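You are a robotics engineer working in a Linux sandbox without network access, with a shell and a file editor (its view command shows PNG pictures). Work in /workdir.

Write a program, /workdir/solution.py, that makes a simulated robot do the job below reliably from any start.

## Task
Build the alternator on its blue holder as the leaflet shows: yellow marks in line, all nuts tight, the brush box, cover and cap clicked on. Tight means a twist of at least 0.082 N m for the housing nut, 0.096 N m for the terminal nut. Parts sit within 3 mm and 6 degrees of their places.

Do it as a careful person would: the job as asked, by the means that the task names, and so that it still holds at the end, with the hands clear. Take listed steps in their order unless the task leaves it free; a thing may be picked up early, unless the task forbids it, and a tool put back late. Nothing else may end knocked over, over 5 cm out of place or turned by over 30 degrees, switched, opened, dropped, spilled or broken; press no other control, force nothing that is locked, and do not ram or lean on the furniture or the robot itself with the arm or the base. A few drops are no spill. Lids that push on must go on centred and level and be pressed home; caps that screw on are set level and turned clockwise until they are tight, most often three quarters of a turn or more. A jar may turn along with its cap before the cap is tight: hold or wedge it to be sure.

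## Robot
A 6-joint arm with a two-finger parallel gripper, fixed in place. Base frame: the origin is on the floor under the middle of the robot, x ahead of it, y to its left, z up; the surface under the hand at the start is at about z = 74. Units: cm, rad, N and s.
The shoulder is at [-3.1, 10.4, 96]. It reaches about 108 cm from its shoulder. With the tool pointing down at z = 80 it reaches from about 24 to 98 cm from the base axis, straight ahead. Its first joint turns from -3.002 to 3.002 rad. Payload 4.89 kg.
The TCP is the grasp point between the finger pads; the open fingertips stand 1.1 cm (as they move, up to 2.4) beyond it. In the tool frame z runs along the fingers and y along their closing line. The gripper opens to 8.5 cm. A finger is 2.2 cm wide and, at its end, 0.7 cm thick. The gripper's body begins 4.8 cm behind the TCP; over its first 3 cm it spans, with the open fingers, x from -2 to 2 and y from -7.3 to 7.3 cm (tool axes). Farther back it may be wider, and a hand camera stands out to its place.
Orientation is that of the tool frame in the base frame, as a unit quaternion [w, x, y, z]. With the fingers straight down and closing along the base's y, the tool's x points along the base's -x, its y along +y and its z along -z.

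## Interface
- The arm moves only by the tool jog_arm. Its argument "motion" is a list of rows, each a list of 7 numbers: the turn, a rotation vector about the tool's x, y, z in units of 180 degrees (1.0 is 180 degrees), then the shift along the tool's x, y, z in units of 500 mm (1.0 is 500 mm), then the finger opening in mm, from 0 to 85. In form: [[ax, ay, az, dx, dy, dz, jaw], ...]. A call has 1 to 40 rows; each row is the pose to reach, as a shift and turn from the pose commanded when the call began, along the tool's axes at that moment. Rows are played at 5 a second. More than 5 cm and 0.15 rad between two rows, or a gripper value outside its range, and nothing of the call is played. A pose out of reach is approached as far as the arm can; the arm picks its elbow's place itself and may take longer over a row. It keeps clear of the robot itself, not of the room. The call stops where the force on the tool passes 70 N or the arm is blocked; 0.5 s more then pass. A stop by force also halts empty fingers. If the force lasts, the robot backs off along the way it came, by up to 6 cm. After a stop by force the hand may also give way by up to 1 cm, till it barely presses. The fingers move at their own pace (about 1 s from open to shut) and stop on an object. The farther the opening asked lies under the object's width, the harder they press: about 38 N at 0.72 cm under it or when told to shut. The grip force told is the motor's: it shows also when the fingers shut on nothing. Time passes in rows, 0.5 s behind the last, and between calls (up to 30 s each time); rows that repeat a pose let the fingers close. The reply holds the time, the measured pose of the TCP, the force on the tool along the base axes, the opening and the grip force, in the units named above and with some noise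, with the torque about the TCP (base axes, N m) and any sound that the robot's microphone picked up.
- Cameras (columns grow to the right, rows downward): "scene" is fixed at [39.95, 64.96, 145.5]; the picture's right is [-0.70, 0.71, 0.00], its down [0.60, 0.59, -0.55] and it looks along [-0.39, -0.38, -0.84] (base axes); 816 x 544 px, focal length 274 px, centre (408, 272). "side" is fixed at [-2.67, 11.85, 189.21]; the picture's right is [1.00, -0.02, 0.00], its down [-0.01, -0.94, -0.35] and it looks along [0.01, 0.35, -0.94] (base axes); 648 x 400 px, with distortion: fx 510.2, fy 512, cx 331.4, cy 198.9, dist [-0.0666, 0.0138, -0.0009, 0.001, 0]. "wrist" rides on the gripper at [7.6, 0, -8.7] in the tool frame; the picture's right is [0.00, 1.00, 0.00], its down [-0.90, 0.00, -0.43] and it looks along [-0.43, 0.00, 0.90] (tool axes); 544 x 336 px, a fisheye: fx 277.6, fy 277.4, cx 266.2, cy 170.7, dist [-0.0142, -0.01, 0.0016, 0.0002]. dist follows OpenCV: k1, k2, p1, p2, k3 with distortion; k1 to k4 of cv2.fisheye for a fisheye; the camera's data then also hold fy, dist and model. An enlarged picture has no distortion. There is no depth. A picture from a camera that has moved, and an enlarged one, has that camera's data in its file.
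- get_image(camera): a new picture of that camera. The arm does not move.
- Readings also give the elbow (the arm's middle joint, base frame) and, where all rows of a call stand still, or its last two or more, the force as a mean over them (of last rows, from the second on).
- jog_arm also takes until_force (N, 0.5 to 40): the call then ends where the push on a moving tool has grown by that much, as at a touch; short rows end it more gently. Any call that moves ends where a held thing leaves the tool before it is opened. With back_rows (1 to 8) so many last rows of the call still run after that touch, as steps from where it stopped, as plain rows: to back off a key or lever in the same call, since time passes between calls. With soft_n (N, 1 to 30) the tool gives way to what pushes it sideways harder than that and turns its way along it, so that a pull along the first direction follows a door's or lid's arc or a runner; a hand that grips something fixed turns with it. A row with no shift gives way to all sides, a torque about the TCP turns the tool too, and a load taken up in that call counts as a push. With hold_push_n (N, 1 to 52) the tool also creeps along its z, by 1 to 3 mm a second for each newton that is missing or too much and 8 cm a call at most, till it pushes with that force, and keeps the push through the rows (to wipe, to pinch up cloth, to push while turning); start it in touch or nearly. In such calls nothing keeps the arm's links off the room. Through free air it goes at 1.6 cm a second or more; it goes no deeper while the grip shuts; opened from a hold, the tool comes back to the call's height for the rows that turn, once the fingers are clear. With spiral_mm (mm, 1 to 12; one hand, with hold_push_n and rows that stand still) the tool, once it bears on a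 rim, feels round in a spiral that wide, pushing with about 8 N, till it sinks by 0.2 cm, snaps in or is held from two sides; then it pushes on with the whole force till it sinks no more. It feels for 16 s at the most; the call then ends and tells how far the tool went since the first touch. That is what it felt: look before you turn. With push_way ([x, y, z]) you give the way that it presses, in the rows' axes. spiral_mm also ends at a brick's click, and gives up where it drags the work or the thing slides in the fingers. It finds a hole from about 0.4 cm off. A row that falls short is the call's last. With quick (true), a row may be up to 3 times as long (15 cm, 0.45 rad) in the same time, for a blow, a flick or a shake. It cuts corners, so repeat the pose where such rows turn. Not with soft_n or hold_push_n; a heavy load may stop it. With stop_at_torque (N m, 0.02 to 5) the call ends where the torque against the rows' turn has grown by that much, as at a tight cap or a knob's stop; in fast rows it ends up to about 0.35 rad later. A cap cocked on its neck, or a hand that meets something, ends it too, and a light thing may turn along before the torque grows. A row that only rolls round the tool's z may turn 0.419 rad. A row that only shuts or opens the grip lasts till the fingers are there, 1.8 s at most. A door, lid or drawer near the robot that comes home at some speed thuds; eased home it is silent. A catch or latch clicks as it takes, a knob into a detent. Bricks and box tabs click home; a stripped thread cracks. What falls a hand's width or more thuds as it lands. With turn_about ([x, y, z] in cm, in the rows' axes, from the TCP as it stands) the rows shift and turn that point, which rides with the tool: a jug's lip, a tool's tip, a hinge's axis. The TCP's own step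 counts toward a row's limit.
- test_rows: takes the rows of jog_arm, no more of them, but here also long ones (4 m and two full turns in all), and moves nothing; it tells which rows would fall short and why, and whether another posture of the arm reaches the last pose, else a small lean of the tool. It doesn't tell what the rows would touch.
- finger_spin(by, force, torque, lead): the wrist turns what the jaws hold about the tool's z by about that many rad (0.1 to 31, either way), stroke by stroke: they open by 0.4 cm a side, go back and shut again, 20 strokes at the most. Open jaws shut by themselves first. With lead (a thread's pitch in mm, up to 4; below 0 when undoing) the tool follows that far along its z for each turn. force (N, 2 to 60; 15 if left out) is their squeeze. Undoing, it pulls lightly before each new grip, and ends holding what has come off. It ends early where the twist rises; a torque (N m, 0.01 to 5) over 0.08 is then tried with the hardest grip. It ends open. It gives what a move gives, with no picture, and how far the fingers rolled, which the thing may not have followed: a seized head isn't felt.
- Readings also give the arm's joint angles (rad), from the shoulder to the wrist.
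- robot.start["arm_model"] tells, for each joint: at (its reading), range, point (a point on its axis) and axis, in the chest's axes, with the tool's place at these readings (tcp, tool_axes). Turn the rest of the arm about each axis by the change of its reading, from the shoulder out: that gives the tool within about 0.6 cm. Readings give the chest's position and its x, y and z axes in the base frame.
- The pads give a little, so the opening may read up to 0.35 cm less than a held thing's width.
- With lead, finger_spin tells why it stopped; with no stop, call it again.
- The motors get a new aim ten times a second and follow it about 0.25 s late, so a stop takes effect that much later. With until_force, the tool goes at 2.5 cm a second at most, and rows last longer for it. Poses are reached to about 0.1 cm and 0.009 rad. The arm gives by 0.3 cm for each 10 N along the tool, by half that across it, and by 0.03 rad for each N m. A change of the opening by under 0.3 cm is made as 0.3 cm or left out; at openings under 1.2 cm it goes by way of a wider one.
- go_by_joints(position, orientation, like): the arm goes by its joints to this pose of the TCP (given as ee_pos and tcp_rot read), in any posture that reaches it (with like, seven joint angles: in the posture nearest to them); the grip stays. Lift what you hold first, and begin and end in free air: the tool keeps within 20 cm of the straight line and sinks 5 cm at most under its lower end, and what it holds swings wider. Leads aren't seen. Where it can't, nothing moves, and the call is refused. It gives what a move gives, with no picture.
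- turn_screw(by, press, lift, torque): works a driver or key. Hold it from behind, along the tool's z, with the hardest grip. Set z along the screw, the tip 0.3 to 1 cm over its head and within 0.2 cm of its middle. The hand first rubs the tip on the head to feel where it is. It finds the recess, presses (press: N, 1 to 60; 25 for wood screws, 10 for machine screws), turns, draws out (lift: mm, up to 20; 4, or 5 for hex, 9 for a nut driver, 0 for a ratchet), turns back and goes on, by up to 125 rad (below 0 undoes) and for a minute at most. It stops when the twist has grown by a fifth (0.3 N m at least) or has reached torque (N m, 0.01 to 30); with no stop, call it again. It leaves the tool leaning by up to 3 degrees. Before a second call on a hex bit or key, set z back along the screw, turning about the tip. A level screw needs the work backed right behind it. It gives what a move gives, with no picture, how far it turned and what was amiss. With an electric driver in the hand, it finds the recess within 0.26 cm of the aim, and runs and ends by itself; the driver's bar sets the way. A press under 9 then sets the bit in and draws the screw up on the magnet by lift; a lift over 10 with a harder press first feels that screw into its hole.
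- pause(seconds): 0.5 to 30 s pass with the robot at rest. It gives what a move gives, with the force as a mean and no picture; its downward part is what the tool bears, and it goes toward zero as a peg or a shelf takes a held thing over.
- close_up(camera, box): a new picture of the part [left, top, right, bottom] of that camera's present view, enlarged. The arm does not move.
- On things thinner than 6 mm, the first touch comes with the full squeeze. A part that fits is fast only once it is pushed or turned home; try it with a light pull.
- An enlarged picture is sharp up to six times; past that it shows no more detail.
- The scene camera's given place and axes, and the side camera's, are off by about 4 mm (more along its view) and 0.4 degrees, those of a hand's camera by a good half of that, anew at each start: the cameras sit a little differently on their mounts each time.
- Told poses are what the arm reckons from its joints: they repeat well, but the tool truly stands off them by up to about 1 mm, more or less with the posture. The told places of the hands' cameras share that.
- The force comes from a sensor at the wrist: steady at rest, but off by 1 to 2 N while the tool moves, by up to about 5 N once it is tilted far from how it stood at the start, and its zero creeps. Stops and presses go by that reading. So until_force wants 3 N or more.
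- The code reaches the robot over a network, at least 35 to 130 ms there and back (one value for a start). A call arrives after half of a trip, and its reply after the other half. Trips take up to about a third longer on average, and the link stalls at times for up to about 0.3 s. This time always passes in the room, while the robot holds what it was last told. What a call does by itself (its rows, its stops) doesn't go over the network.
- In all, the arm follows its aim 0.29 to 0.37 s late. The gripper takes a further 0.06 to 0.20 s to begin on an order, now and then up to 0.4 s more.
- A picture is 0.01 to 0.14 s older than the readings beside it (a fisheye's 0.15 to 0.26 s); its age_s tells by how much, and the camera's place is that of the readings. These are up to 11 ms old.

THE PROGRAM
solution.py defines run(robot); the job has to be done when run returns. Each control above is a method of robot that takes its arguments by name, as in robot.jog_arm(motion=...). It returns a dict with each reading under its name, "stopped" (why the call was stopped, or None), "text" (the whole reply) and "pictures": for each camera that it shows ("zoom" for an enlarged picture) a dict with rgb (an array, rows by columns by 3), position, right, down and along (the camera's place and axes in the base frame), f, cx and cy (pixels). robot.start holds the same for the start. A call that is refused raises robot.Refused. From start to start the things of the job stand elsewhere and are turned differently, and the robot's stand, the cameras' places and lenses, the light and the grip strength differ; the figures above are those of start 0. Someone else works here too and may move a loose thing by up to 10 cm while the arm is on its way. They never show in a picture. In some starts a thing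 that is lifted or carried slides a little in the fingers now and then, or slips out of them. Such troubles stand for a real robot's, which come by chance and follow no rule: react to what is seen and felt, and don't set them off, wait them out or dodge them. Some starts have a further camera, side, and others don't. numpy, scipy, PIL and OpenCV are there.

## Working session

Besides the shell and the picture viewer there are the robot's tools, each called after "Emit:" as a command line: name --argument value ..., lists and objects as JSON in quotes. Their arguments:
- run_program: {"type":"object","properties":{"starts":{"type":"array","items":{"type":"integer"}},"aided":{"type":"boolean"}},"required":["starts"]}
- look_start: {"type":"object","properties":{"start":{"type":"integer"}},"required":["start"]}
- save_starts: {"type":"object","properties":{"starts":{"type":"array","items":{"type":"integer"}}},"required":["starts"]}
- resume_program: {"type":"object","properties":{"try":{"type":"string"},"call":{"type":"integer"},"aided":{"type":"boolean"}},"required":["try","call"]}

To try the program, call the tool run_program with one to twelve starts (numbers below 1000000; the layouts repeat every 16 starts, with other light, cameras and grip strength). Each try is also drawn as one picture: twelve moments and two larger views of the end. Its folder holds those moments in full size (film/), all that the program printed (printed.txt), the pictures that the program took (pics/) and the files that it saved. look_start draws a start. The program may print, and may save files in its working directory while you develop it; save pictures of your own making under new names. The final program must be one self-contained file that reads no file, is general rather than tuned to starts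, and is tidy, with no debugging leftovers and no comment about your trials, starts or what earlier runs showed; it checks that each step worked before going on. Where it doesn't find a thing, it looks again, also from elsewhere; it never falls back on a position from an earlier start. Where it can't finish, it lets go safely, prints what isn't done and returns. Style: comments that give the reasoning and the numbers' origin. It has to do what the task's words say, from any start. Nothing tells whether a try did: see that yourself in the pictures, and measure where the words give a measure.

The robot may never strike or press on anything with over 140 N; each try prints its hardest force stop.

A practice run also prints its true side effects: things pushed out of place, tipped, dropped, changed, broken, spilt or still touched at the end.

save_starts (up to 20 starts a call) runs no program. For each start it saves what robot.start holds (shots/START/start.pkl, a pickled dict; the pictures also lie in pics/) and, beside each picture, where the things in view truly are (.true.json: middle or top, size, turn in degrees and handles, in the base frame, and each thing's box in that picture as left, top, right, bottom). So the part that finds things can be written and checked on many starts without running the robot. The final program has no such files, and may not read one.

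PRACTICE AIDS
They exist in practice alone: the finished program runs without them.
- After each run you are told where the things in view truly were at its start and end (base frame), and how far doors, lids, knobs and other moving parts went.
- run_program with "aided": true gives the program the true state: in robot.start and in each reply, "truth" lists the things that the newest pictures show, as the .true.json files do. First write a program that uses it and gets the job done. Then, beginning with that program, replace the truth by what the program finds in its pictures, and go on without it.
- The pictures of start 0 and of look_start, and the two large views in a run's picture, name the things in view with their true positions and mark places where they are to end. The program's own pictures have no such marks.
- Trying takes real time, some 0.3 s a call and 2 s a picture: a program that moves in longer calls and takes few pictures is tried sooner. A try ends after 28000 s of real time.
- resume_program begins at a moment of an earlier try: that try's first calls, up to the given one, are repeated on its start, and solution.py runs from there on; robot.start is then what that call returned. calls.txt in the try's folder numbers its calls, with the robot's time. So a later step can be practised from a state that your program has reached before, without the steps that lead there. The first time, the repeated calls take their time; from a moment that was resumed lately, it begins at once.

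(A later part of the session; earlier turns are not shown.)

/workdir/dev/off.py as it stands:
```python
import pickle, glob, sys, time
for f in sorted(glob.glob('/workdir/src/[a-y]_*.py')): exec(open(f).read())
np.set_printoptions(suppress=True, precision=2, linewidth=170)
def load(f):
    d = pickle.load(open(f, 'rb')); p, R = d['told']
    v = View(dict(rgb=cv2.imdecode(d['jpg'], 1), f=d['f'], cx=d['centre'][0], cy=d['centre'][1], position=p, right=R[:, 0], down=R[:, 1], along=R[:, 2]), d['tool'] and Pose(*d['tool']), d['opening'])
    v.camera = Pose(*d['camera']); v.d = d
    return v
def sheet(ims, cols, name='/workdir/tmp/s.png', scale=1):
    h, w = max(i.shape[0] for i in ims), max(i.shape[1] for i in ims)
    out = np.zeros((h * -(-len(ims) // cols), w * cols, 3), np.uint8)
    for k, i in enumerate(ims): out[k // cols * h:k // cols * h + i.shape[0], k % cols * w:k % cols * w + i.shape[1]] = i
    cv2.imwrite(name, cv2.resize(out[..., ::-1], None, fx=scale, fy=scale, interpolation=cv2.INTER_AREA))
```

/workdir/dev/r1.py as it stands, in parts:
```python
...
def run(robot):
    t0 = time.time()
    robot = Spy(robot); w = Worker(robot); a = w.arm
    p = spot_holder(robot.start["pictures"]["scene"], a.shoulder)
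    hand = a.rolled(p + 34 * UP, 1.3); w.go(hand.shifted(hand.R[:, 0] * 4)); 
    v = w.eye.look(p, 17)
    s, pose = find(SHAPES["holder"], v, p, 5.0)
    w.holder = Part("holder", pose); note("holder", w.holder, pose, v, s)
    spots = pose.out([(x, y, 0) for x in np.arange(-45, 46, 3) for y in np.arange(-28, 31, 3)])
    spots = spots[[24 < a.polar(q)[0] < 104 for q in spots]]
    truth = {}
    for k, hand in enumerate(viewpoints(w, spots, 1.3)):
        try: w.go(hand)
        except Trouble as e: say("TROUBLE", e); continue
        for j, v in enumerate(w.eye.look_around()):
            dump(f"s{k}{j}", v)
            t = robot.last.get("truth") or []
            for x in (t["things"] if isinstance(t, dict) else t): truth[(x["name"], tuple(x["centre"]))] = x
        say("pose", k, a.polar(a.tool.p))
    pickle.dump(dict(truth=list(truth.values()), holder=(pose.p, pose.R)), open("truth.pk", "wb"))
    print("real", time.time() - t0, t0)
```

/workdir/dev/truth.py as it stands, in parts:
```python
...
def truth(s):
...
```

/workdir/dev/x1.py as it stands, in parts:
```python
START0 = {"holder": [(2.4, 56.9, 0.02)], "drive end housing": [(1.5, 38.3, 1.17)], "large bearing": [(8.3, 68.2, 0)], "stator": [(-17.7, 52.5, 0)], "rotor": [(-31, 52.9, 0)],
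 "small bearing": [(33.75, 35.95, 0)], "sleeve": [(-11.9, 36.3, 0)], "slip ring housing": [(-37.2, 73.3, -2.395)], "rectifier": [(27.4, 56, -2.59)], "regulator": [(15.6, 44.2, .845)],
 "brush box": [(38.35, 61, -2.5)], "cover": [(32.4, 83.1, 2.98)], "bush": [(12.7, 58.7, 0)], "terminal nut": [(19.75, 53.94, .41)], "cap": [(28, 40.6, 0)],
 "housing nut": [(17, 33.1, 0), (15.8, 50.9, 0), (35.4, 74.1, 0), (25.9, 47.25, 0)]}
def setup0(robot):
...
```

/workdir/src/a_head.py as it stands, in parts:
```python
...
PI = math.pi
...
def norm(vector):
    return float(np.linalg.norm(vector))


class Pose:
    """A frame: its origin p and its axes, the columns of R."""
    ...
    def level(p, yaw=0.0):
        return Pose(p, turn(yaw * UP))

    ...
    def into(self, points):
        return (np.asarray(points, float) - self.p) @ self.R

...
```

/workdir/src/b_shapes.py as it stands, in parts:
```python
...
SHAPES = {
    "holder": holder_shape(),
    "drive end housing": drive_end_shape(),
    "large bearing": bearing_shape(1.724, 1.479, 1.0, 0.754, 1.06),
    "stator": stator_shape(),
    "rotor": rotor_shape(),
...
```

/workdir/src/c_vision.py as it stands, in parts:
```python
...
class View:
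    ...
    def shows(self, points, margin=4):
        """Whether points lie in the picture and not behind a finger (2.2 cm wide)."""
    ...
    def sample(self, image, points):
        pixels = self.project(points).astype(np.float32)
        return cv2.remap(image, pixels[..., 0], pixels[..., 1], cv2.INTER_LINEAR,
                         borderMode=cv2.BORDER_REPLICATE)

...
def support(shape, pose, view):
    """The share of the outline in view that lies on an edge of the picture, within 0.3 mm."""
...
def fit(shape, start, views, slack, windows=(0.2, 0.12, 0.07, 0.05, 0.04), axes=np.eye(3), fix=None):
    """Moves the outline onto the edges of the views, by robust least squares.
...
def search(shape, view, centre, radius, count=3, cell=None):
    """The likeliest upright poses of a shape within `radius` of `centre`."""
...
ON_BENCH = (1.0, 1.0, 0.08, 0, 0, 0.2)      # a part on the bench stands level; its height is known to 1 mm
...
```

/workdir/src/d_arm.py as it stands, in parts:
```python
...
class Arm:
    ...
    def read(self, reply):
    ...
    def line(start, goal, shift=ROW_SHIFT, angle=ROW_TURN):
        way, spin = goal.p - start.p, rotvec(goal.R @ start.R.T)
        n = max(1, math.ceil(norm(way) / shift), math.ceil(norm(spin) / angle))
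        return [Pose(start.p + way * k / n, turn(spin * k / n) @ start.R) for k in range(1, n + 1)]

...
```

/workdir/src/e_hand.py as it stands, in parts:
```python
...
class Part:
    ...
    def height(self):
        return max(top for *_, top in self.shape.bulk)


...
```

```bash
cd /workdir
cat > dev/tr.py <<'E'
import pickle, sys, numpy as np
def trace(run):
    out = []
    with open(f'/workdir/runs/{run}/trace.pk', 'rb') as h:
        while True:
            try: out.append(pickle.load(h))
            except EOFError: return out
if __name__ == '__main__':
    lo, hi = int(sys.argv[2]), int(sys.argv[3])
    for n, name, kw, r in trace(sys.argv[1]):
        if lo <= n <= hi:
            extra = [l for l in r['text'].split('\n') if not l.startswith(("time", "ee_pos", "tcp_rot", "ft_force", "mean force", "wrist_torque", "grip_width", "finger_force", "joint", "elbow", "chest", "picture", "truth"))]
            print(n, name, {k: (len(v) if k == 'motion' else v) for k, v in kw.items()}, r.get('time'), r.get('ee_pos'), 'F', r.get('mean force', r.get('ft_force')), 'T', r.get('wrist_torque'), 'w', r.get('grip_width'), 'j7', (r.get('joint angles') or [0])[-1], ' | '.join(extra)[:300] if name != 'close_up' else '')
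E
python3 dev/tr.py 019_start24 0 3; python3 - <<'E'
import pickle
for s in range(16):
    d=pickle.load(open(f'/workdir/shots/{s}/start.pkl','rb')); print(s,d['ee_pos'],d['joint angles'],d['chest position'],d['arm_model']['point'][0])
import sys; sys.path.insert(0,'/workdir/dev')
from tr import trace
print(trace('019_start24')[0][3]['text'])
E
```

```text
1 jog_arm {'motion': 33} 4.6 [-3.83, -53.92, 107.99] F [0.8, 0.5, -0.4] T [-0.07, 0.1, -0.01] w 8.51 j7 0.141 out of reach, approached as far as the arm can: row 19 (row 19: the arm would meet the robot's body; short by 0.6 cm and 0.052 rad)
0 [30.04, 38.85, 110.44] [0.719, -0.127, 0.0, 1.787, 1.662, 1.571, 0.719] [0.01, -0.01, 96.0] [6.0, 0.0, 0.0]
1 [55.83, 12.71, 109.63] [-0.014, 0.017, 0.0, 1.672, 1.691, 1.571, -0.014] [-0.01, -0.01, 96.0] [6.0, 0.0, 0.0]
2 [29.17, -44.09, 109.13] [-1.36, -0.021, 0.0, 1.724, 1.703, 1.571, -1.361] [0.0, -0.01, 95.99] [6.0, 0.0, 0.0]
3 [55.2, -27.97, 103.89] [-0.756, 0.166, 0.0, 1.658, 1.824, 1.571, -0.756] [-0.02, 0.0, 95.99] [6.0, 0.0, 0.0]
4 [15.18, 58.55, 102.57] [1.187, 0.237, 0.0, 1.606, 1.843, 1.571, 1.187] [-0.0, 0.01, 96.0] [6.0, 0.0, 0.0]
5 [40.27, 38.08, 104.49] [0.574, 0.037, 0.0, 1.785, 1.82, 1.571, 0.574] [0.01, -0.01, 96.01] [6.0, 0.0, 0.0]
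6 [55.83, -5.0, 108.43] [-0.37, -0.012, 0.0, 1.733, 1.723, 1.571, -0.37] [0.0, -0.01, 96.0] [6.0, 0.0, 0.0]
7 [55.87, 4.32, 103.97] [-0.185, 0.01, 0.0, 1.826, 1.836, 1.571, -0.183] [0.01, 0.02, 96.0] [6.0, 0.0, 0.0]
8 [40.59, -43.32, 104.86] [-1.141, 0.133, 0.0, 1.672, 1.806, 1.571, -1.141] [-0.02, -0.01, 96.0] [6.0, 0.0, 0.0]
9 [55.07, -10.29, 108.03] [-0.478, -0.009, 0.0, 1.74, 1.73, 1.571, -0.478] [-0.01, 0.01, 96.03] [6.0, 0.0, 0.0]
10 [1.03, 48.83, 103.6] [1.396, -0.01, 0.0, 1.859, 1.847, 1.571, 1.396] [0.0, -0.01, 96.0] [6.0, 0.0, 0.0]
11 [55.8, 27.18, 100.2] [0.262, 0.195, 0.0, 1.721, 1.916, 1.571, 0.262] [-0.0, 0.01, 96.01] [6.0, 0.0, 0.0]
12 [51.49, 36.65, 107.05] [0.447, 0.194, 0.0, 1.543, 1.737, 1.571, 0.447] [-0.0, 0.0, 96.0] [6.0, 0.0, 0.0]
13 [54.2, 14.23, 102.85] [0.016, 0.023, 0.0, 1.845, 1.866, 1.569, 0.017] [-0.0, 0.01, 96.02] [6.0, 0.0, 0.0]
14 [48.76, -15.45, 110.61] [-0.646, -0.131, 0.0, 1.787, 1.655, 1.573, -0.646] [0.01, 0.01, 95.98] [6.0, 0.0, 0.0]
15 [22.12, 38.59, 100.65] [0.848, -0.175, 0.0, 2.082, 1.909, 1.571, 0.848] [-0.0, 0.0, 96.01] [6.0, 0.0, 0.0]
time: 4.6
ee_pos: [-3.83, -53.92, 107.99]
tcp_rot: [0.0, 0.877, 0.481, 0.001]
ft_force: [0.8, 0.5, -0.4]
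wrist_torque: [-0.07, 0.1, -0.01]
grip_width: 8.51
finger_force: 0.1
joint angles: [-1.998, 0.105, 0.0, 1.621, 1.724, 1.571, 0.141]
elbow: [4.79, -4.3, 138.3]
out of reach, approached as far as the arm can: row 19 (row 19: the arm would meet the robot's body; short by 0.6 cm and 0.052 rad)
joints allow a turn about the tool's z of: [2.793, -3.142]
chest position: [-0.0, -0.0, 96.0]
chest axes: [[1.0, 0.0, 0.0], [0.0, 1.0, 0.0], [0.0, 0.0, 1.0]]
```

```bash
cd /workdir; cat > tmp/t2.py <<'E'
exec(open('/workdir/dev/off.py').read())
RUNS=sorted(glob.glob('/workdir/runs/01[89]_*/truth.pk'),key=lambda f:int(f.split('start')[1].split('/')[0]))
ims=[]
for f in RUNS:
    d=pickle.load(open(f,'rb')); H=Pose(*d['holder'])
    vs=[load(g) for g in sorted(glob.glob(f.replace('truth.pk','s*.pk')))]
    gx,gy=np.arange(-55,55,.2),np.arange(42,-38,-.2)
    pts=H.out(np.dstack([*np.meshgrid(gx,gy),np.zeros((len(gy),len(gx)))]))
    best=np.full(pts.shape[:2],9.); out=np.zeros(pts.shape,np.uint8)
    for v in vs:
        off=np.linalg.norm((pts-v.camera.p)[...,:2],axis=2)/45+9*~v.shows(pts)
        m=off<best; best[m]=off[m]; out[m]=v.sample(v.rgb,pts)[m]
    cv2.putText(out,f.split('start')[1][:2],(5,20),0,.7,(255,255,255),2); ims.append(out)
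sheet(ims,4)
E
python3 tmp/t2.py
```

```text
(no output)
```

View /workdir/tmp/s.png

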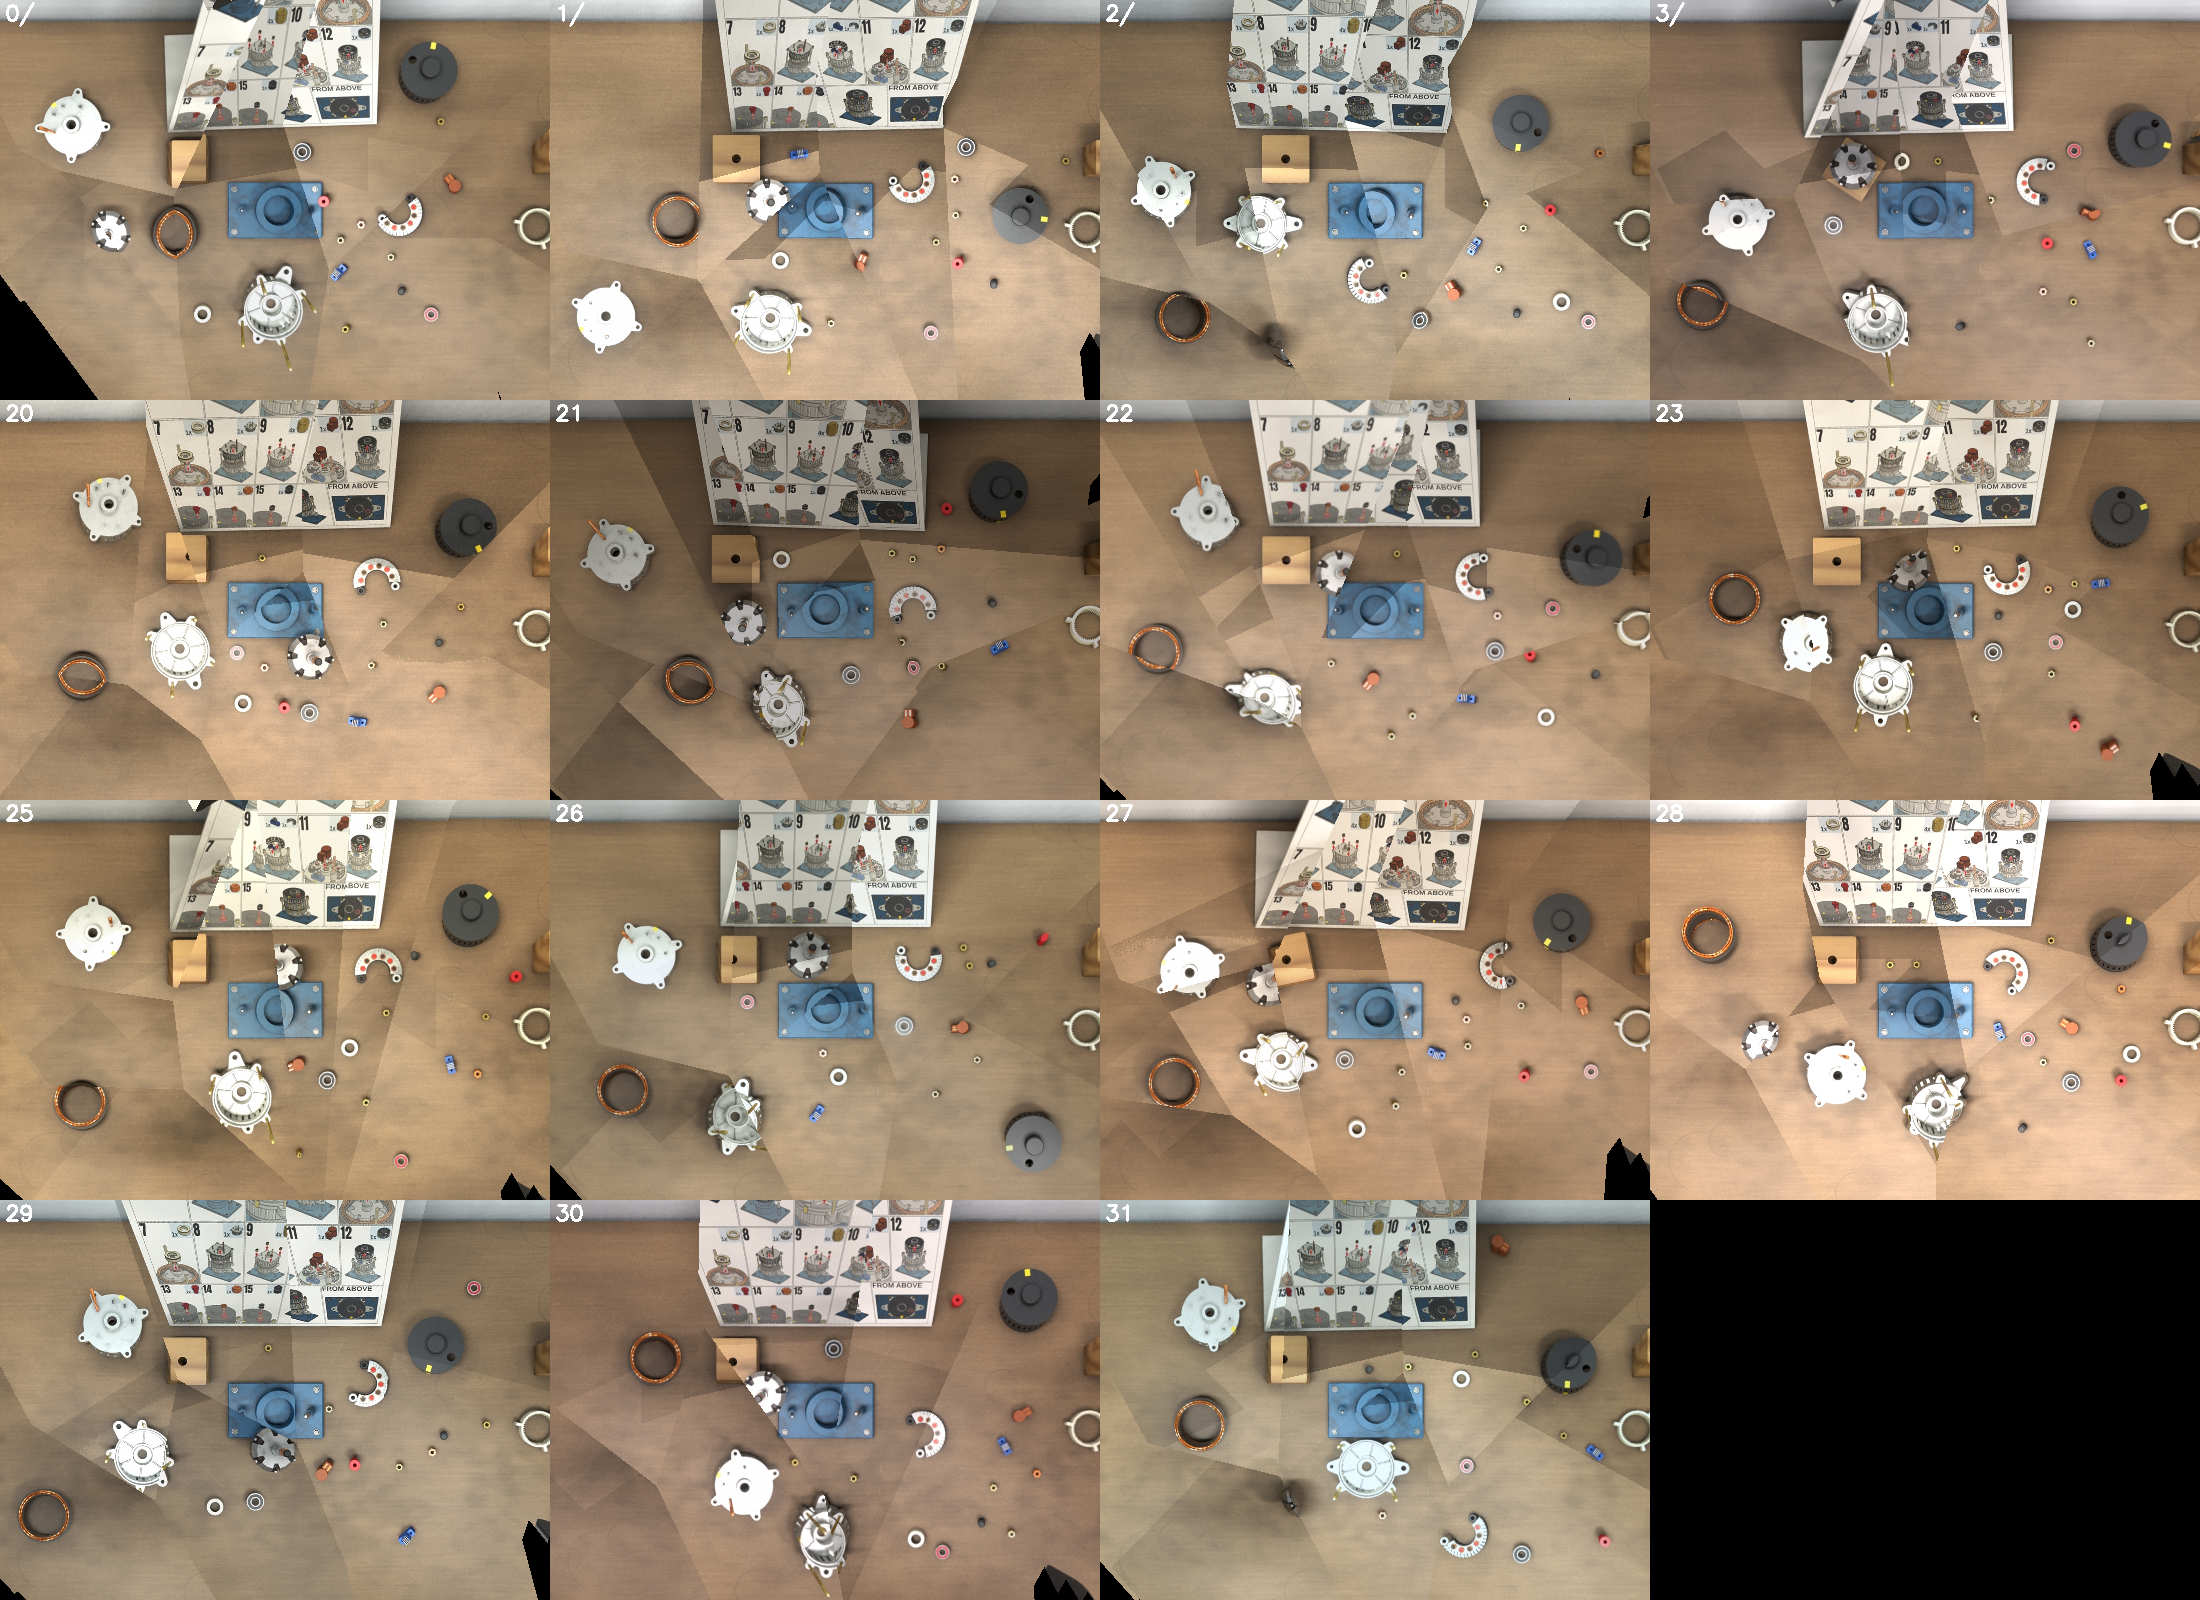

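```bash
cd /workdir
cat > tmp/t2.py <<'E'
exec(open('/workdir/dev/off.py').read())
RUNS=sorted(glob.glob('/workdir/runs/01[89]_*/truth.pk'),key=lambda f:int(f.split('start')[1].split('/')[0]))
for f in RUNS:
    d=pickle.load(open(f,'rb')); H=Pose(*d['holder'])
    vs=[load(g) for g in sorted(glob.glob(f.replace('truth.pk','s*.pk')))]
    def feat(pts):
        pts=np.asarray(pts,float)[None]; o=[]
        for v in vs:
            L=np.log(v.sample(v.rgb,pts)[v.shows(pts)].astype(float)+6); o.append(np.c_[L[:,0]-L[:,1],L[:,2]-L[:,1],L[:,1]])
        return np.vstack(o)
    wood=feat(H.out([(x,y,0) for x in np.arange(-45,45,1.) for y in np.arange(-30,14,1.)])); m=np.median(wood,0)
    paper=feat(H.out([(x,17+.5*s,.87*s) for x in np.arange(-18,18,1.) for s in np.arange(2,20,1.)]))
    near=[(t['name'][-8:],*np.round(H.into(t['centre'])[:2],1)) for t in d['truth'] if norm(H.into(t['centre'])[:2])<15]
    print(f.split('start')[1][:2],'wood',m,'iqr',np.subtract(*np.percentile(wood,[90,10],axis=0)),'paper',np.median(paper,0)-m,len(d['truth']),[(a,float(b),float(c)) for a,b,c in near])
E
python3 tmp/t2.py
```

```text
0/ wood [ 0.14 -0.2   4.98] iqr [0.18 0.22 0.54] paper [-0.14  0.15  0.33] 16 [(' bearing', 5.8, 11.7), ('nal bush', 10.3, 2.2), ('sing nut', 13.4, -5.6)]
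1/ wood [ 0.15 -0.19  5.06] iqr [0.19 0.25 0.66] paper [-0.14  0.15  0.3 ] 16 [('ll rotor', -12.1, 1.7), ('g sleeve', -9.1, -10.1), ('egulator', -5.5, 11.0), ('rush box', 7.0, -10.2)]
2/ wood [ 0.12 -0.18  5.  ] iqr [0.18 0.21 0.63] paper [-0.14  0.15  0.14] 16 [('ectifier', -2.3, -14.0), ('sing nut', 5.8, -12.3)]
3/ wood [ 0.17 -0.17  4.86] iqr [0.2  0.21 0.58] paper [-0.14  0.15  0.35] 16 [('g sleeve', -4.4, 9.6), ('sing nut', 2.8, 9.6), ('sing nut', 13.5, 2.1)]
20 wood [ 0.18 -0.24  5.  ] iqr [0.2  0.24 0.57] paper [-0.14  0.15  0.34] 16 [('ll rotor', 5.1, -8.4), (' bearing', -7.9, -8.3), ('sing nut', -3.2, 10.4)]
21 wood [ 0.18 -0.23  4.66] iqr [0.21 0.25 0.66] paper [-0.14  0.15  0.23] 16 [(' bearing', 5.3, -12.8), ('g sleeve', -8.5, 9.9)]
22 wood [ 0.17 -0.2   5.  ] iqr [0.19 0.23 0.57] paper [-0.14  0.15  0.22] 16 [('ll rotor', -8.9, 7.1), ('sing nut', 4.0, 11.2), ('sing nut', -8.8, -10.2), ('rush box', -1.0, -13.4)]
23 wood [ 0.2  -0.25  4.82] iqr [0.22 0.24 0.53] paper [-0.15  0.16  0.43] 16 [('ll rotor', -4.3, 6.6), ('sing nut', 6.5, 12.1)]
25 wood [ 0.18 -0.28  4.93] iqr [0.21 0.25 0.51] paper [-0.16  0.18  0.34] 16 [('ll rotor', 3.1, 7.8), ('rush box', 4.7, -10.4)]
26 wood [ 0.14 -0.21  4.91] iqr [0.2  0.24 0.59] paper [-0.14  0.16  0.26] 16 [('ll rotor', -4.3, 9.6), ('g sleeve', 2.4, -13.1)]
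27 wood [ 0.21 -0.26  4.94] iqr [0.21 0.25 0.57] paper [-0.15  0.16  0.36] 17 [(' bearing', -5.7, -9.4), ('sing nut', 5.4, -11.7)]
28 wood [ 0.19 -0.21  5.15] iqr [0.22 0.26 0.59] paper [-0.18  0.17  0.32] 16 [('sing nut', -7.0, 9.1), ('sing nut', -1.9, 9.1)]
29 wood [ 0.12 -0.18  4.9 ] iqr [0.19 0.23 0.56] paper [-0.13  0.15  0.42] 16 [('ll rotor', -2.7, -7.4), ('sing nut', -1.8, 12.0), ('sing nut', 10.5, 0.1)]
30 wood [ 0.19 -0.17  4.81] iqr [0.21 0.22 0.52] paper [-0.15  0.15  0.41] 16 [(' bearing', 1.4, 11.9), ('ll rotor', -11.7, 3.8), ('sing nut', -6.4, -10.6), ('sing nut', 5.6, -13.7)]
31 wood [ 0.1  -0.19  5.02] iqr [0.2  0.25 0.61] paper [-0.14  0.15  0.23] 16 [(' housing', -1.9, -11.2), ('sing nut', 6.4, 8.7)]
```

```bash
cd /workdir; cat >> dev/off.py <<'E'
RUNS = sorted(glob.glob('/workdir/runs/01[89]_*/truth.pk'), key=lambda f: int(f.split('start')[1].split('/')[0]))
NAMES = {'wound stator': 'stator', 'small rotor': 'rotor', 'bearing sleeve': 'sleeve', 'small rectifier': 'rectifier', 'blue regulator': 'regulator', 'terminal bush': 'bush', 'end cover': 'cover', 'terminal cap': 'cap'}
def survey(f):
    d = pickle.load(open(f, 'rb')); H = Pose(*d['holder']); things = []
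    for t in d['truth']:
        n = NAMES.get(t['name'], t['name']); pose = Pose.level([*t['centre'][:2], t['foot_top_z'][0]], math.radians(t['yaw']))
        off = {'rectifier': (0, -1.33, 0), 'brush box': (0, .68, 0), 'drive end housing': (-.28, 0, 0)}.get(n, (0, 0, 0))
        things.append((n, pose @ Pose(off)))
    return H, [load(g) for g in sorted(glob.glob(f.replace('truth.pk', 's*.pk')))], things
E
cat > tmp/t2.py <<'E'
exec(open('/workdir/dev/off.py').read())
def ring(r,z,at=(0,0),a0=0,a1=2*PI): return [(at[0]+r*math.cos(a),at[1]+r*math.sin(a),z) for a in np.linspace(a0,a1,13)[:-1]]
Z={'de':('drive end housing',ring(3,.5)+ring(2.05,1.6)),'sr':('slip ring housing',ring(2.3,3.55)+ring(4.6,3.55)),'statw':('stator',ring(4.27,4.4)),'statc':('stator',ring(4.8,3.4)),'rotor':('rotor',ring(2,8.6)),
'lbseal':('large bearing',ring(1.24,1.06)),'sbseal':('small bearing',ring(1,.76)),'sleeve':('sleeve',ring(1.3,.85)),'nut':('housing nut',ring(.48,1.1)+ring(.3,.55)),'tnut':('terminal nut',ring(.54,.9)),'cap':('cap',ring(.35,1.2)),'bush':('bush',ring(.7,2.3)),
'reg':('regulator',[(x,y,.9) for x in (-1.4,-.9,.9,1.4) for y in (-.45,.45)]),'brush':('brush box',ring(.6,1.9)),'cover':('cover',ring(2.4,3.4)+ring(4,3.4)),'rect':('rectifier',ring(4.1,.87,a0=0,a1=PI))}
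S={k:[] for k in list(Z)+['wood','block','holder']}
for f in RUNS:
    H,vs,things=survey(f)
    def feat(v,pts):
        pts=np.asarray(pts,float)[None]; L=np.log(v.sample(v.rgb,pts)[v.shows(pts)].astype(float)+6); return np.c_[L[:,0]-L[:,1],L[:,2]-L[:,1],L[:,1]]
    grid=H.out([(x,y,0) for x in np.arange(-45,45,1.5) for y in np.arange(-30,14,1.5)])
    m=np.median(np.vstack([feat(v,grid) for v in vs]),0)
    for v in vs:
        w=feat(v,grid)
        if len(w)<30: continue
        ref=np.r_[m[:2]-[.14,-.15],np.median(w[:,2])]
        S['wood'].append((w-ref)[::20]); S['block'].append(feat(v,H.out(ring(2.5,4.5,(-17.4,9.4))))-ref); S['holder'].append(feat(v,H.out(ring(3.5,3.5)))-ref)
        for n,p in things:
            for k,(nn,pts) in Z.items():
                if n==nn: S[k].append(feat(v,p.out(pts))-ref)
ims=[]
for k,l in S.items():
    if not l: continue
    x=np.vstack(l); print(k,len(x),'p10',np.percentile(x,10,0),'p50',np.median(x,0),'p90',np.percentile(x,90,0))
    im=np.full((400,400,3),255,np.uint8); cv2.line(im,(150,0),(150,400),(200,200,200)); cv2.line(im,(0,150),(400,150),(200,200,200)); cv2.line(im,(150,150),(150+200,150+215),(200,200,200))
    for a,b,w in x: cv2.circle(im,(int(150+a*200),int(150-b*200)),1,(int(np.clip(128+w*200,0,255)),0,int(np.clip(128-w*200,0,255))),-1)
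    cv2.putText(im,k,(5,20),0,.7,(0,0,0),2); ims.append(im)
sheet(ims,5)
E
python3 tmp/t2.py
```

```text
de 1811 p10 [-0.05 -0.01  0.1 ] p50 [-0.03  0.03  0.45] p90 [0.01 0.08 0.63]
sr 1067 p10 [-0.06  0.01  0.39] p50 [-0.04  0.03  0.54] p90 [-0.01  0.08  0.71]
statw 545 p10 [ 0.16 -0.74 -0.55] p50 [ 0.41 -0.43 -0.18] p90 [ 0.57 -0.14  0.23]
statc 554 p10 [ 0.02 -0.63 -0.68] p50 [ 0.14 -0.13 -0.35] p90 [ 0.51 -0.01  0.  ]
rotor 831 p10 [-0.04  0.01 -0.19] p50 [-0.01  0.03  0.35] p90 [0.02 0.06 0.66]
lbseal 864 p10 [-0.04  0.02 -0.58] p50 [-0.02  0.05 -0.01] p90 [0.01 0.07 0.43]
sbseal 749 p10 [ 0.08 -0.03 -0.36] p50 [0.25 0.05 0.02] p90 [0.61 0.08 0.33]
sleeve 866 p10 [-0.05 -0.11 -0.05] p50 [-0.    0.01  0.5 ] p90 [0.07 0.06 0.73]
nut 7107 p10 [ 0.03 -0.92 -0.83] p50 [ 0.12 -0.41 -0.05] p90 [ 0.24 -0.13  0.37]
tnut 48 p10 [ 0.04 -0.62 -0.72] p50 [ 0.3  -0.27 -0.17] p90 [0.54 0.   0.31]
bush 622 p10 [ 0.43 -0.07 -0.8 ] p50 [ 0.91  0.06 -0.46] p90 [ 1.24  0.11 -0.05]
reg 535 p10 [-0.49  0.07 -0.61] p50 [-0.25  0.43 -0.13] p90 [0.02 0.61 0.12]
brush 787 p10 [ 0.41 -0.31 -0.27] p50 [ 0.46 -0.26 -0.13] p90 [ 0.52 -0.21 -0.04]
cover 869 p10 [-0.05  0.02 -0.7 ] p50 [-0.03  0.05 -0.53] p90 [-0.    0.07 -0.3 ]
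rect 980 p10 [-0.04 -0.01 -0.03] p50 [-0.02  0.02  0.32] p90 [0.03 0.05 0.6 ]
wood 6286 p10 [-0.02 -0.21 -0.27] p50 [ 0.14 -0.15  0.  ] p90 [0.18 0.03 0.14]
block 927 p10 [ 0.13 -0.34  0.03] p50 [ 0.19 -0.32  0.31] p90 [ 0.22 -0.25  0.48]
holder 911 p10 [-0.49  0.22 -0.16] p50 [-0.39  0.27  0.02] p90 [-0.26  0.3   0.17]
```

View /workdir/tmp/s.png

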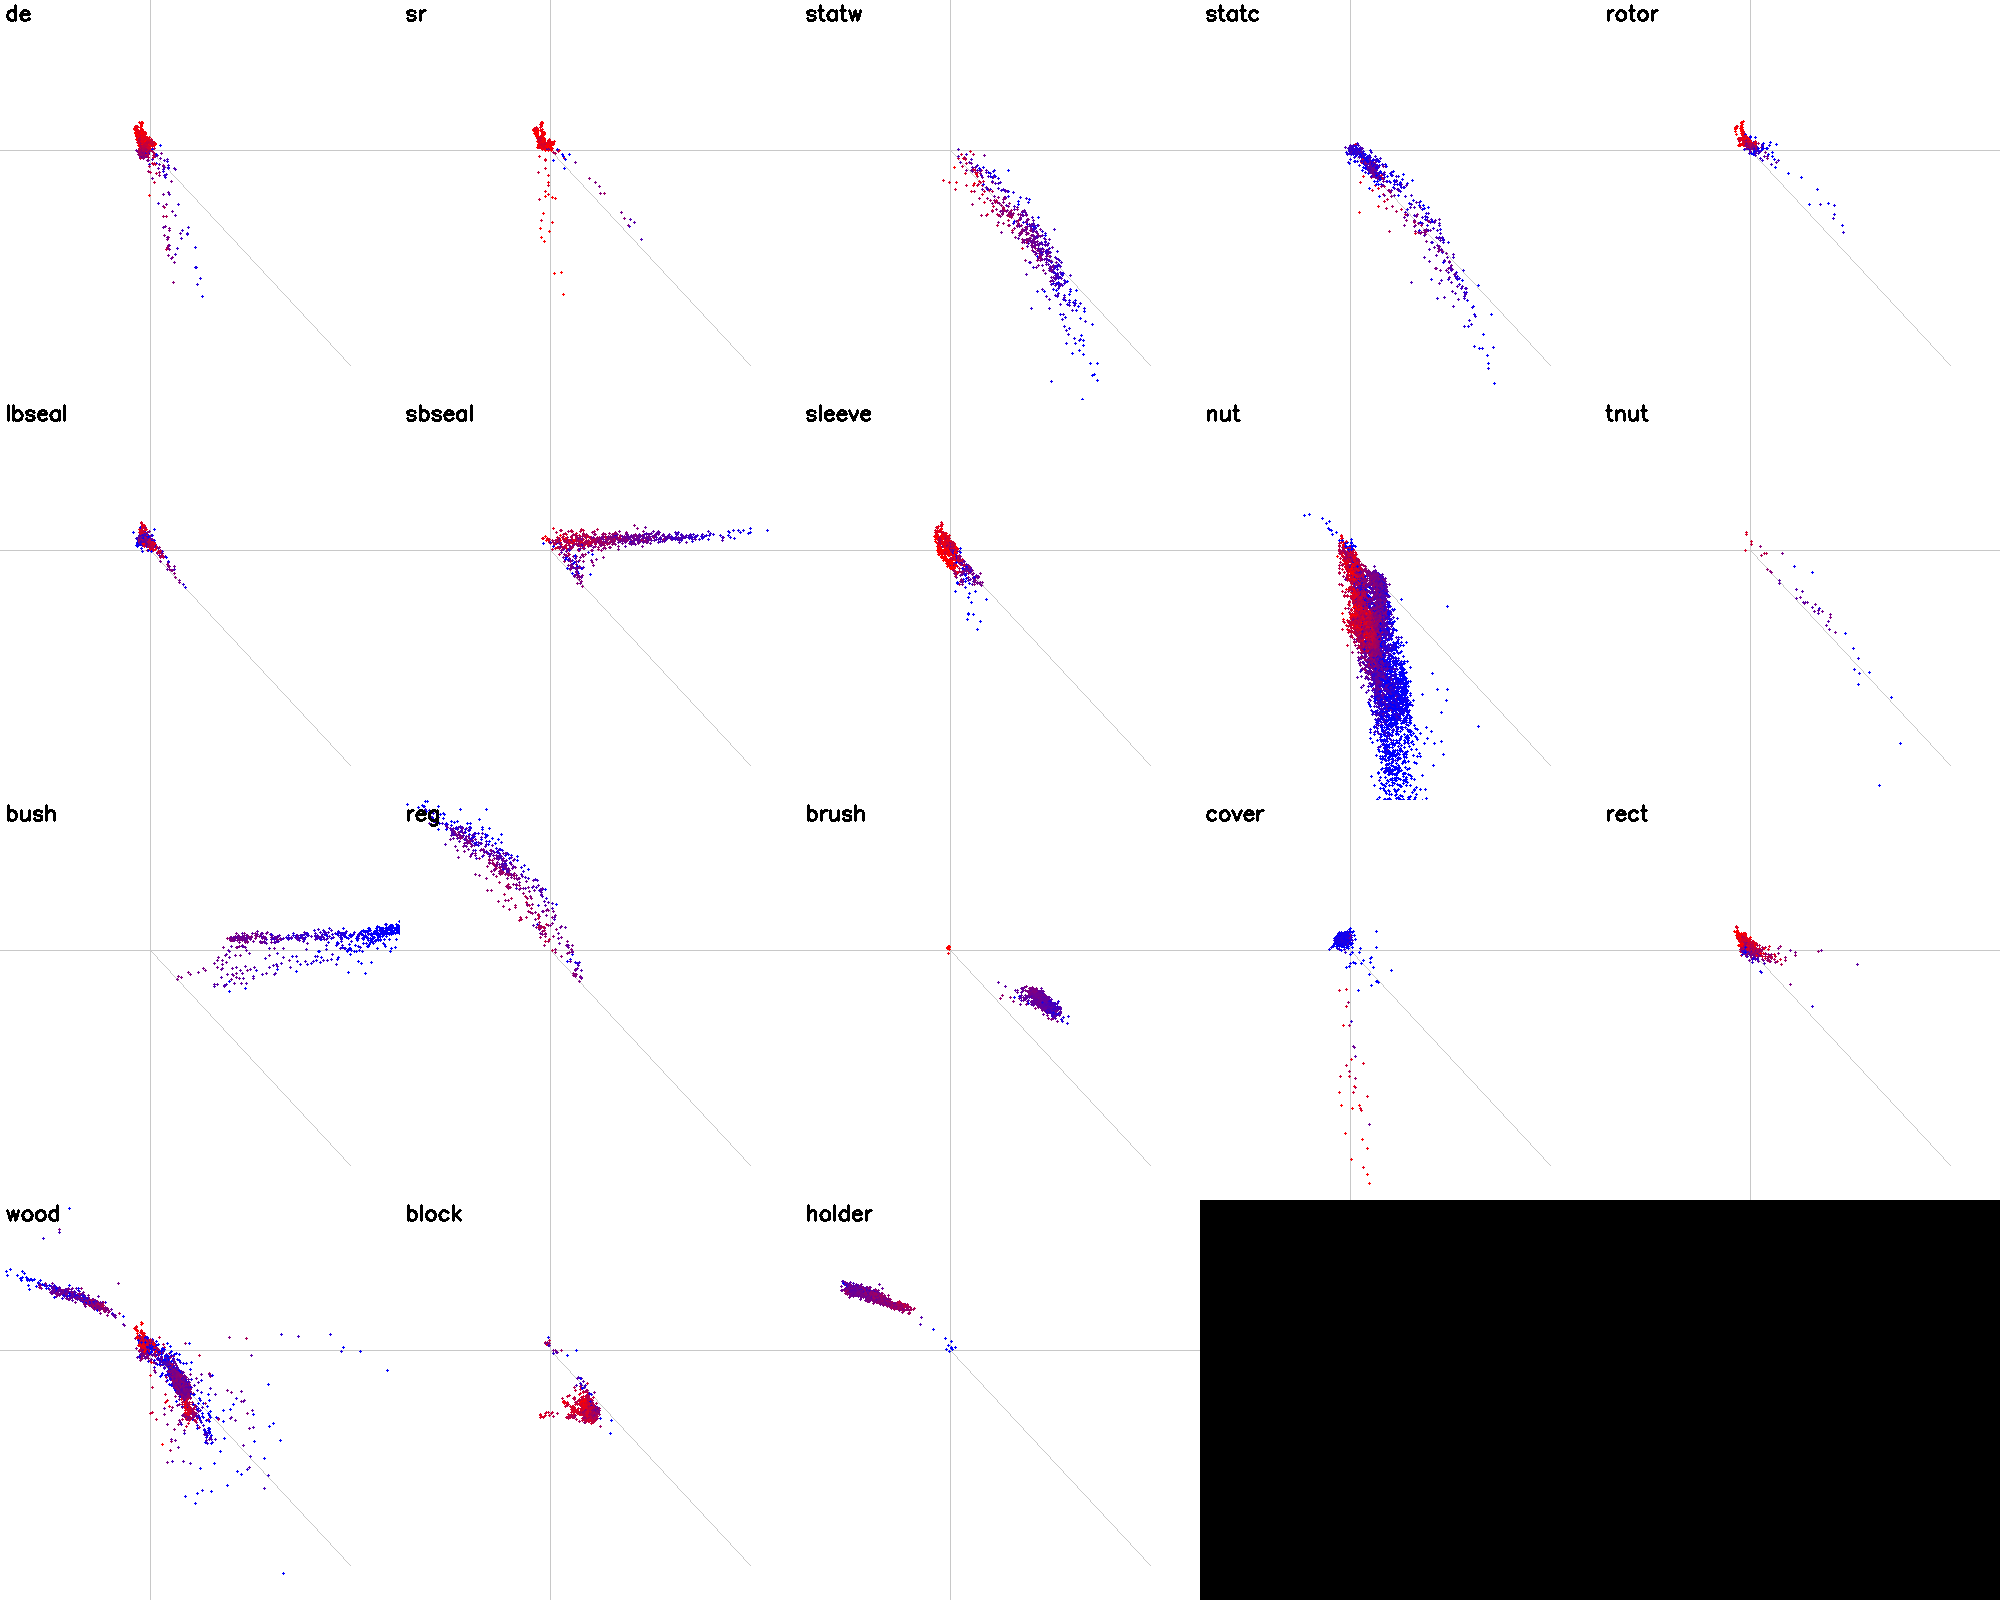

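```bash
cd /workdir; cat > src/c_wmap.py <<'E'
# ------------------------------------------------------------------------------------------
# The bench from above: colours tell where to look for each part, and what stands in the way
# ------------------------------------------------------------------------------------------

WOOD, GREY, PALE, DARK, BRASS, COPPER, RED, BLUE = range(8)

# For each part: the height of its face, its count, and rings (colour, from, to, least share).
LOOKS = {
    "drive end housing": (2.5, 1, [(PALE, 1.0, 5.3, 0.8), (WOOD, 7.5, 9.0, 0.5)]),
    "large bearing": (1.0, 1, [(GREY, 0.8, 1.7, 0.9), (WOOD, 2.3, 2.9, 0.6)]),
    "stator": (4.2, 1, [(COPPER, 3.95, 4.6, 0.6), (WOOD, 6.5, 8.0, 0.4)]),
    "rotor": (8.3, 1, [(GREY, 0.0, 3.6, 0.9), (DARK, 2.4, 3.6, 0.2), (PALE, 1.0, 2.4, 0.3)]),
    "small bearing": (0.8, 1, [(RED, 0.8, 1.2, 0.5), (GREY, 0.0, 1.4, 0.1), (WOOD, 1.9, 2.5, 0.6)]),
    "sleeve": (0.8, 1, [(PALE, 1.0, 1.6, 0.8), (WOOD, 2.2, 2.8, 0.6)]),
    "slip ring housing": (3.5, 1, [(PALE, 1.2, 5.3, 1.0), (WOOD, 7.5, 9.0, 0.5)]),
    "housing nut": (0.8, 4, [(BRASS, 0.0, 0.7, 0.6), (WOOD, 1.4, 2.0, 0.7)]),
    "regulator": (1.0, 1, [(BLUE, 0.0, 1.7, 0.45), (WOOD, 2.3, 2.9, 0.7)]),
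    "rectifier": (1.0, 1, [(GREY, 2.4, 4.6, 0.5), (RED, 2.6, 3.6, 0.12), (WOOD, 0.0, 1.8, 0.8), (WOOD, 5.2, 5.8, 0.8)]),
    "brush box": (1.8, 1, [(COPPER, 0.0, 1.2, 0.9), (WOOD, 3.2, 3.8, 0.7)]),
    "cover": (3.5, 1, [(DARK, 0.0, 5.1, 0.9), (WOOD, 7.0, 8.0, 0.4)]),
    "bush": (1.8, 1, [(RED, 0.0, 1.0, 0.9), (WOOD, 2.0, 2.6, 0.6)]),
    "terminal nut": (0.8, 1, [(COPPER, 0.0, 0.8, 0.6), (WOOD, 1.4, 2.0, 0.8)]),
    "cap": (1.0, 1, [(DARK, 0.0, 0.7, 0.8), (WOOD, 1.5, 2.1, 0.7)]),
}


def ramp(value, zero, one):
    return np.clip((value - zero) / (one - zero), 0, 1)


def tints(view):
    """Red over green, blue over green and brightness, as logarithms: a cast only shifts them."""
    logs = np.log(cv2.GaussianBlur(view.rgb.astype(np.float32), (0, 0), 0.8) + 6)
    return np.dstack([logs[..., 0] - logs[..., 1], logs[..., 2] - logs[..., 1], logs[..., 1]])


def wood_tint(views, spots):
    """Most of the spots are bare bench, so their median is the wood."""
    return np.median(np.vstack([view.sample(tints(view), spots[None])[view.shows(spots[None])]
                                for view in views]), axis=0)


def colour_maps(view, wood):
    """How far each pixel is of each colour.  Sheen pales a colour but keeps its hue."""
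    red, blue, light = (tints(view) - wood).transpose(2, 0, 1)
    bare = np.hypot(red, blue) < 0.06
    light = light - (np.median(light[bare]) if bare.mean() > 0.02 else 0)     # exposure varies
    red, blue = red + 0.165, blue - 0.185                                       # wood against steel
    depth, hue = np.hypot(red, blue), np.degrees(np.arctan2(-blue, red))

    def of_hue(middle, half, least):
        return ramp(np.abs(hue - middle), half + 5, half - 3) * ramp(depth, 0.7 * least, least)

    grey = ramp(depth, 0.13, 0.08)
    # Wooden blocks are of a deeper colour than the bench, or brighter for their depth.
    bench = of_hue(47, 14, 0.12) * ramp(depth + 0.22 * np.maximum(light, -0.2), 0.41, 0.36)
    return np.dstack([bench, grey, grey * ramp(light, -0.25, 0.1), grey * ramp(light, 0.0, -0.25),
                      of_hue(77, 14, 0.3), of_hue(42, 16, 0.52), of_hue(0, 16, 0.22),
                      of_hue(-125, 35, 0.25)]).astype(np.float32)


class Chart:
    """Views from several places, laid over one another in the holder's frame."""

    CELL = 0.2

    def __init__(self, views, frame, spots, wood):
        self.views, self.frame = views, frame
        self.colours = [colour_maps(view, wood) for view in views]
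        spots = frame.into(spots)
        self.low, self.high = spots.min(0) - 9, spots.max(0) + 9
        self.planes = {}

    def grid(self, z, cell):
        x, y = np.meshgrid(*(np.arange(a, b, cell) for a, b in zip(self.low[:2], self.high[:2])))
        return self.frame.out(np.dstack([x, y, np.full(x.shape, z)]))

    def plane(self, z):
        """The colours at a height.  Steep views count most: in them a part hides least."""
        if z not in self.planes:
            points = self.grid(z, self.CELL)
            total, weights = 0, 0.01
            for view, colours in zip(self.views, self.colours):
                way = view.camera.p - points
                weight = (view.shows(points) * (way[..., 2] ** 2 / (way ** 2).sum(2)) ** 3)[..., None]
                total = total + weight * np.dstack([view.sample(colours[..., k:k + 4], points) for k in (0, 4)])
                weights = weights + weight
            self.planes[z] = (total / weights).astype(np.float32)
        return self.planes[z]

    def likely_places(self, name, count):
        z, _, rings = LOOKS[name]
        score = 1.0
        for colour, inner, outer, share in rings:
            steps = np.arange(-round(outer / self.CELL), round(outer / self.CELL) + 1) * self.CELL
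            r = np.hypot(*np.meshgrid(steps, steps))
            ring = ((r >= inner) & (r <= outer)).astype(np.float32)
            mean = cv2.filter2D(np.ascontiguousarray(self.plane(z)[..., colour]), -1, ring / ring.sum())
            score = score * np.tanh(1.5 * np.maximum(mean, 0) / share)
        points = self.grid(0.0, self.CELL)
        for _ in range(count):
            best = np.unravel_index(score.argmax(), score.shape)
            yield float(score[best]), points[best]
            score[np.linalg.norm(points - points[best], axis=2) < max(2.0, rings[0][2])] = 0

    def check(self, name, place):
        """Fits the part's outline near a place, in the best views of it."""
        shape = SHAPES[name]
        points = place + shape.points
        views = [view for view in self.views if view.shows(points).mean() > 0.85]
        views = sorted(views, key=lambda view: norm((view.camera.p - place)[:2]))[:3]
        if not views:
            return 0.0, None
        reach = 0.6 + 0.2 * np.abs(shape.points[:, :2]).max()
        poses = [fit(shape, pose, views[:1], ON_BENCH) for pose in search(shape, views[0], place, reach, 2)]
        # The views disagree by a few mm until the camera is calibrated, so each fits on its own.
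        scores = [np.mean([support(shape, fit(shape, pose, [view], ON_BENCH, (0.3, 0.15, 0.08)), view)
                           for view in views]) for pose in poses]
        return max(scores), poses[int(np.argmax(scores))]

    def obstacles(self):
        """Columns for what stands on the bench: all room is free through which bare wood shows."""
        heights = np.arange(0.5, 28.0)
        points = np.array([self.grid(z, 1.0) for z in heights])
        free, shown = np.zeros(points.shape[:3], bool), np.zeros(points.shape[1:3], int)
        for view, colours in zip(self.views, self.colours):
            bare = cv2.erode(cv2.medianBlur(np.ascontiguousarray(colours[..., WOOD]), 5), np.ones((7, 7)))
            for k, layer in enumerate(points):
                free[k] |= view.shows(layer) & (view.sample(bare, layer) > 0.5)
            shown += view.shows(points[0])
        tops = np.cumprod(~free, axis=0).sum(0)
        return points[0], tops, shown
E
cat > tmp/t2.py <<'E'
exec(open('/workdir/dev/off.py').read())
ims=[]
for f in [RUNS[int(k)] for k in sys.argv[1:]]:
    H,vs,things=survey(f); t0=time.time()
    spots=H.out([(x,y,0) for x in np.arange(-45,46,3) for y in np.arange(-28,31,3)])
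    c=Chart(vs,H,spots,wood_tint(vs,spots))
    pal=np.array([(120,90,60),(128,128,128),(127,127,127),(-128,-128,-128),(255,255,0),(255,120,0),(255,0,0),(0,0,255)])
    ims.append(np.clip(c.plane(1.0)@pal,0,255).astype(np.uint8)[::-1]); t1=time.time()
    p,tops,shown=c.obstacles(); print(t1-t0,time.time()-t1)
    im=cv2.applyColorMap((np.sqrt(tops/28)*255).astype(np.uint8),cv2.COLORMAP_JET)[...,::-1]*(shown>0)[...,None]
    ims.append(cv2.resize(im.astype(np.uint8),None,fx=5,fy=5,interpolation=0)[::-1])
sheet(ims,4)
E
python3 tmp/t2.py 0 1 3 5 9 12 13 14
```

```text
0.7838895320892334 0.34114933013916016
0.7847638130187988 0.35128140449523926
0.8385372161865234 0.38686251640319824
0.9310421943664551 0.431734561920166
0.689119815826416 0.3280181884765625
0.6884441375732422 0.3267805576324463
0.6623680591583252 0.32529520988464355
0.6455185413360596 0.31494760513305664
```

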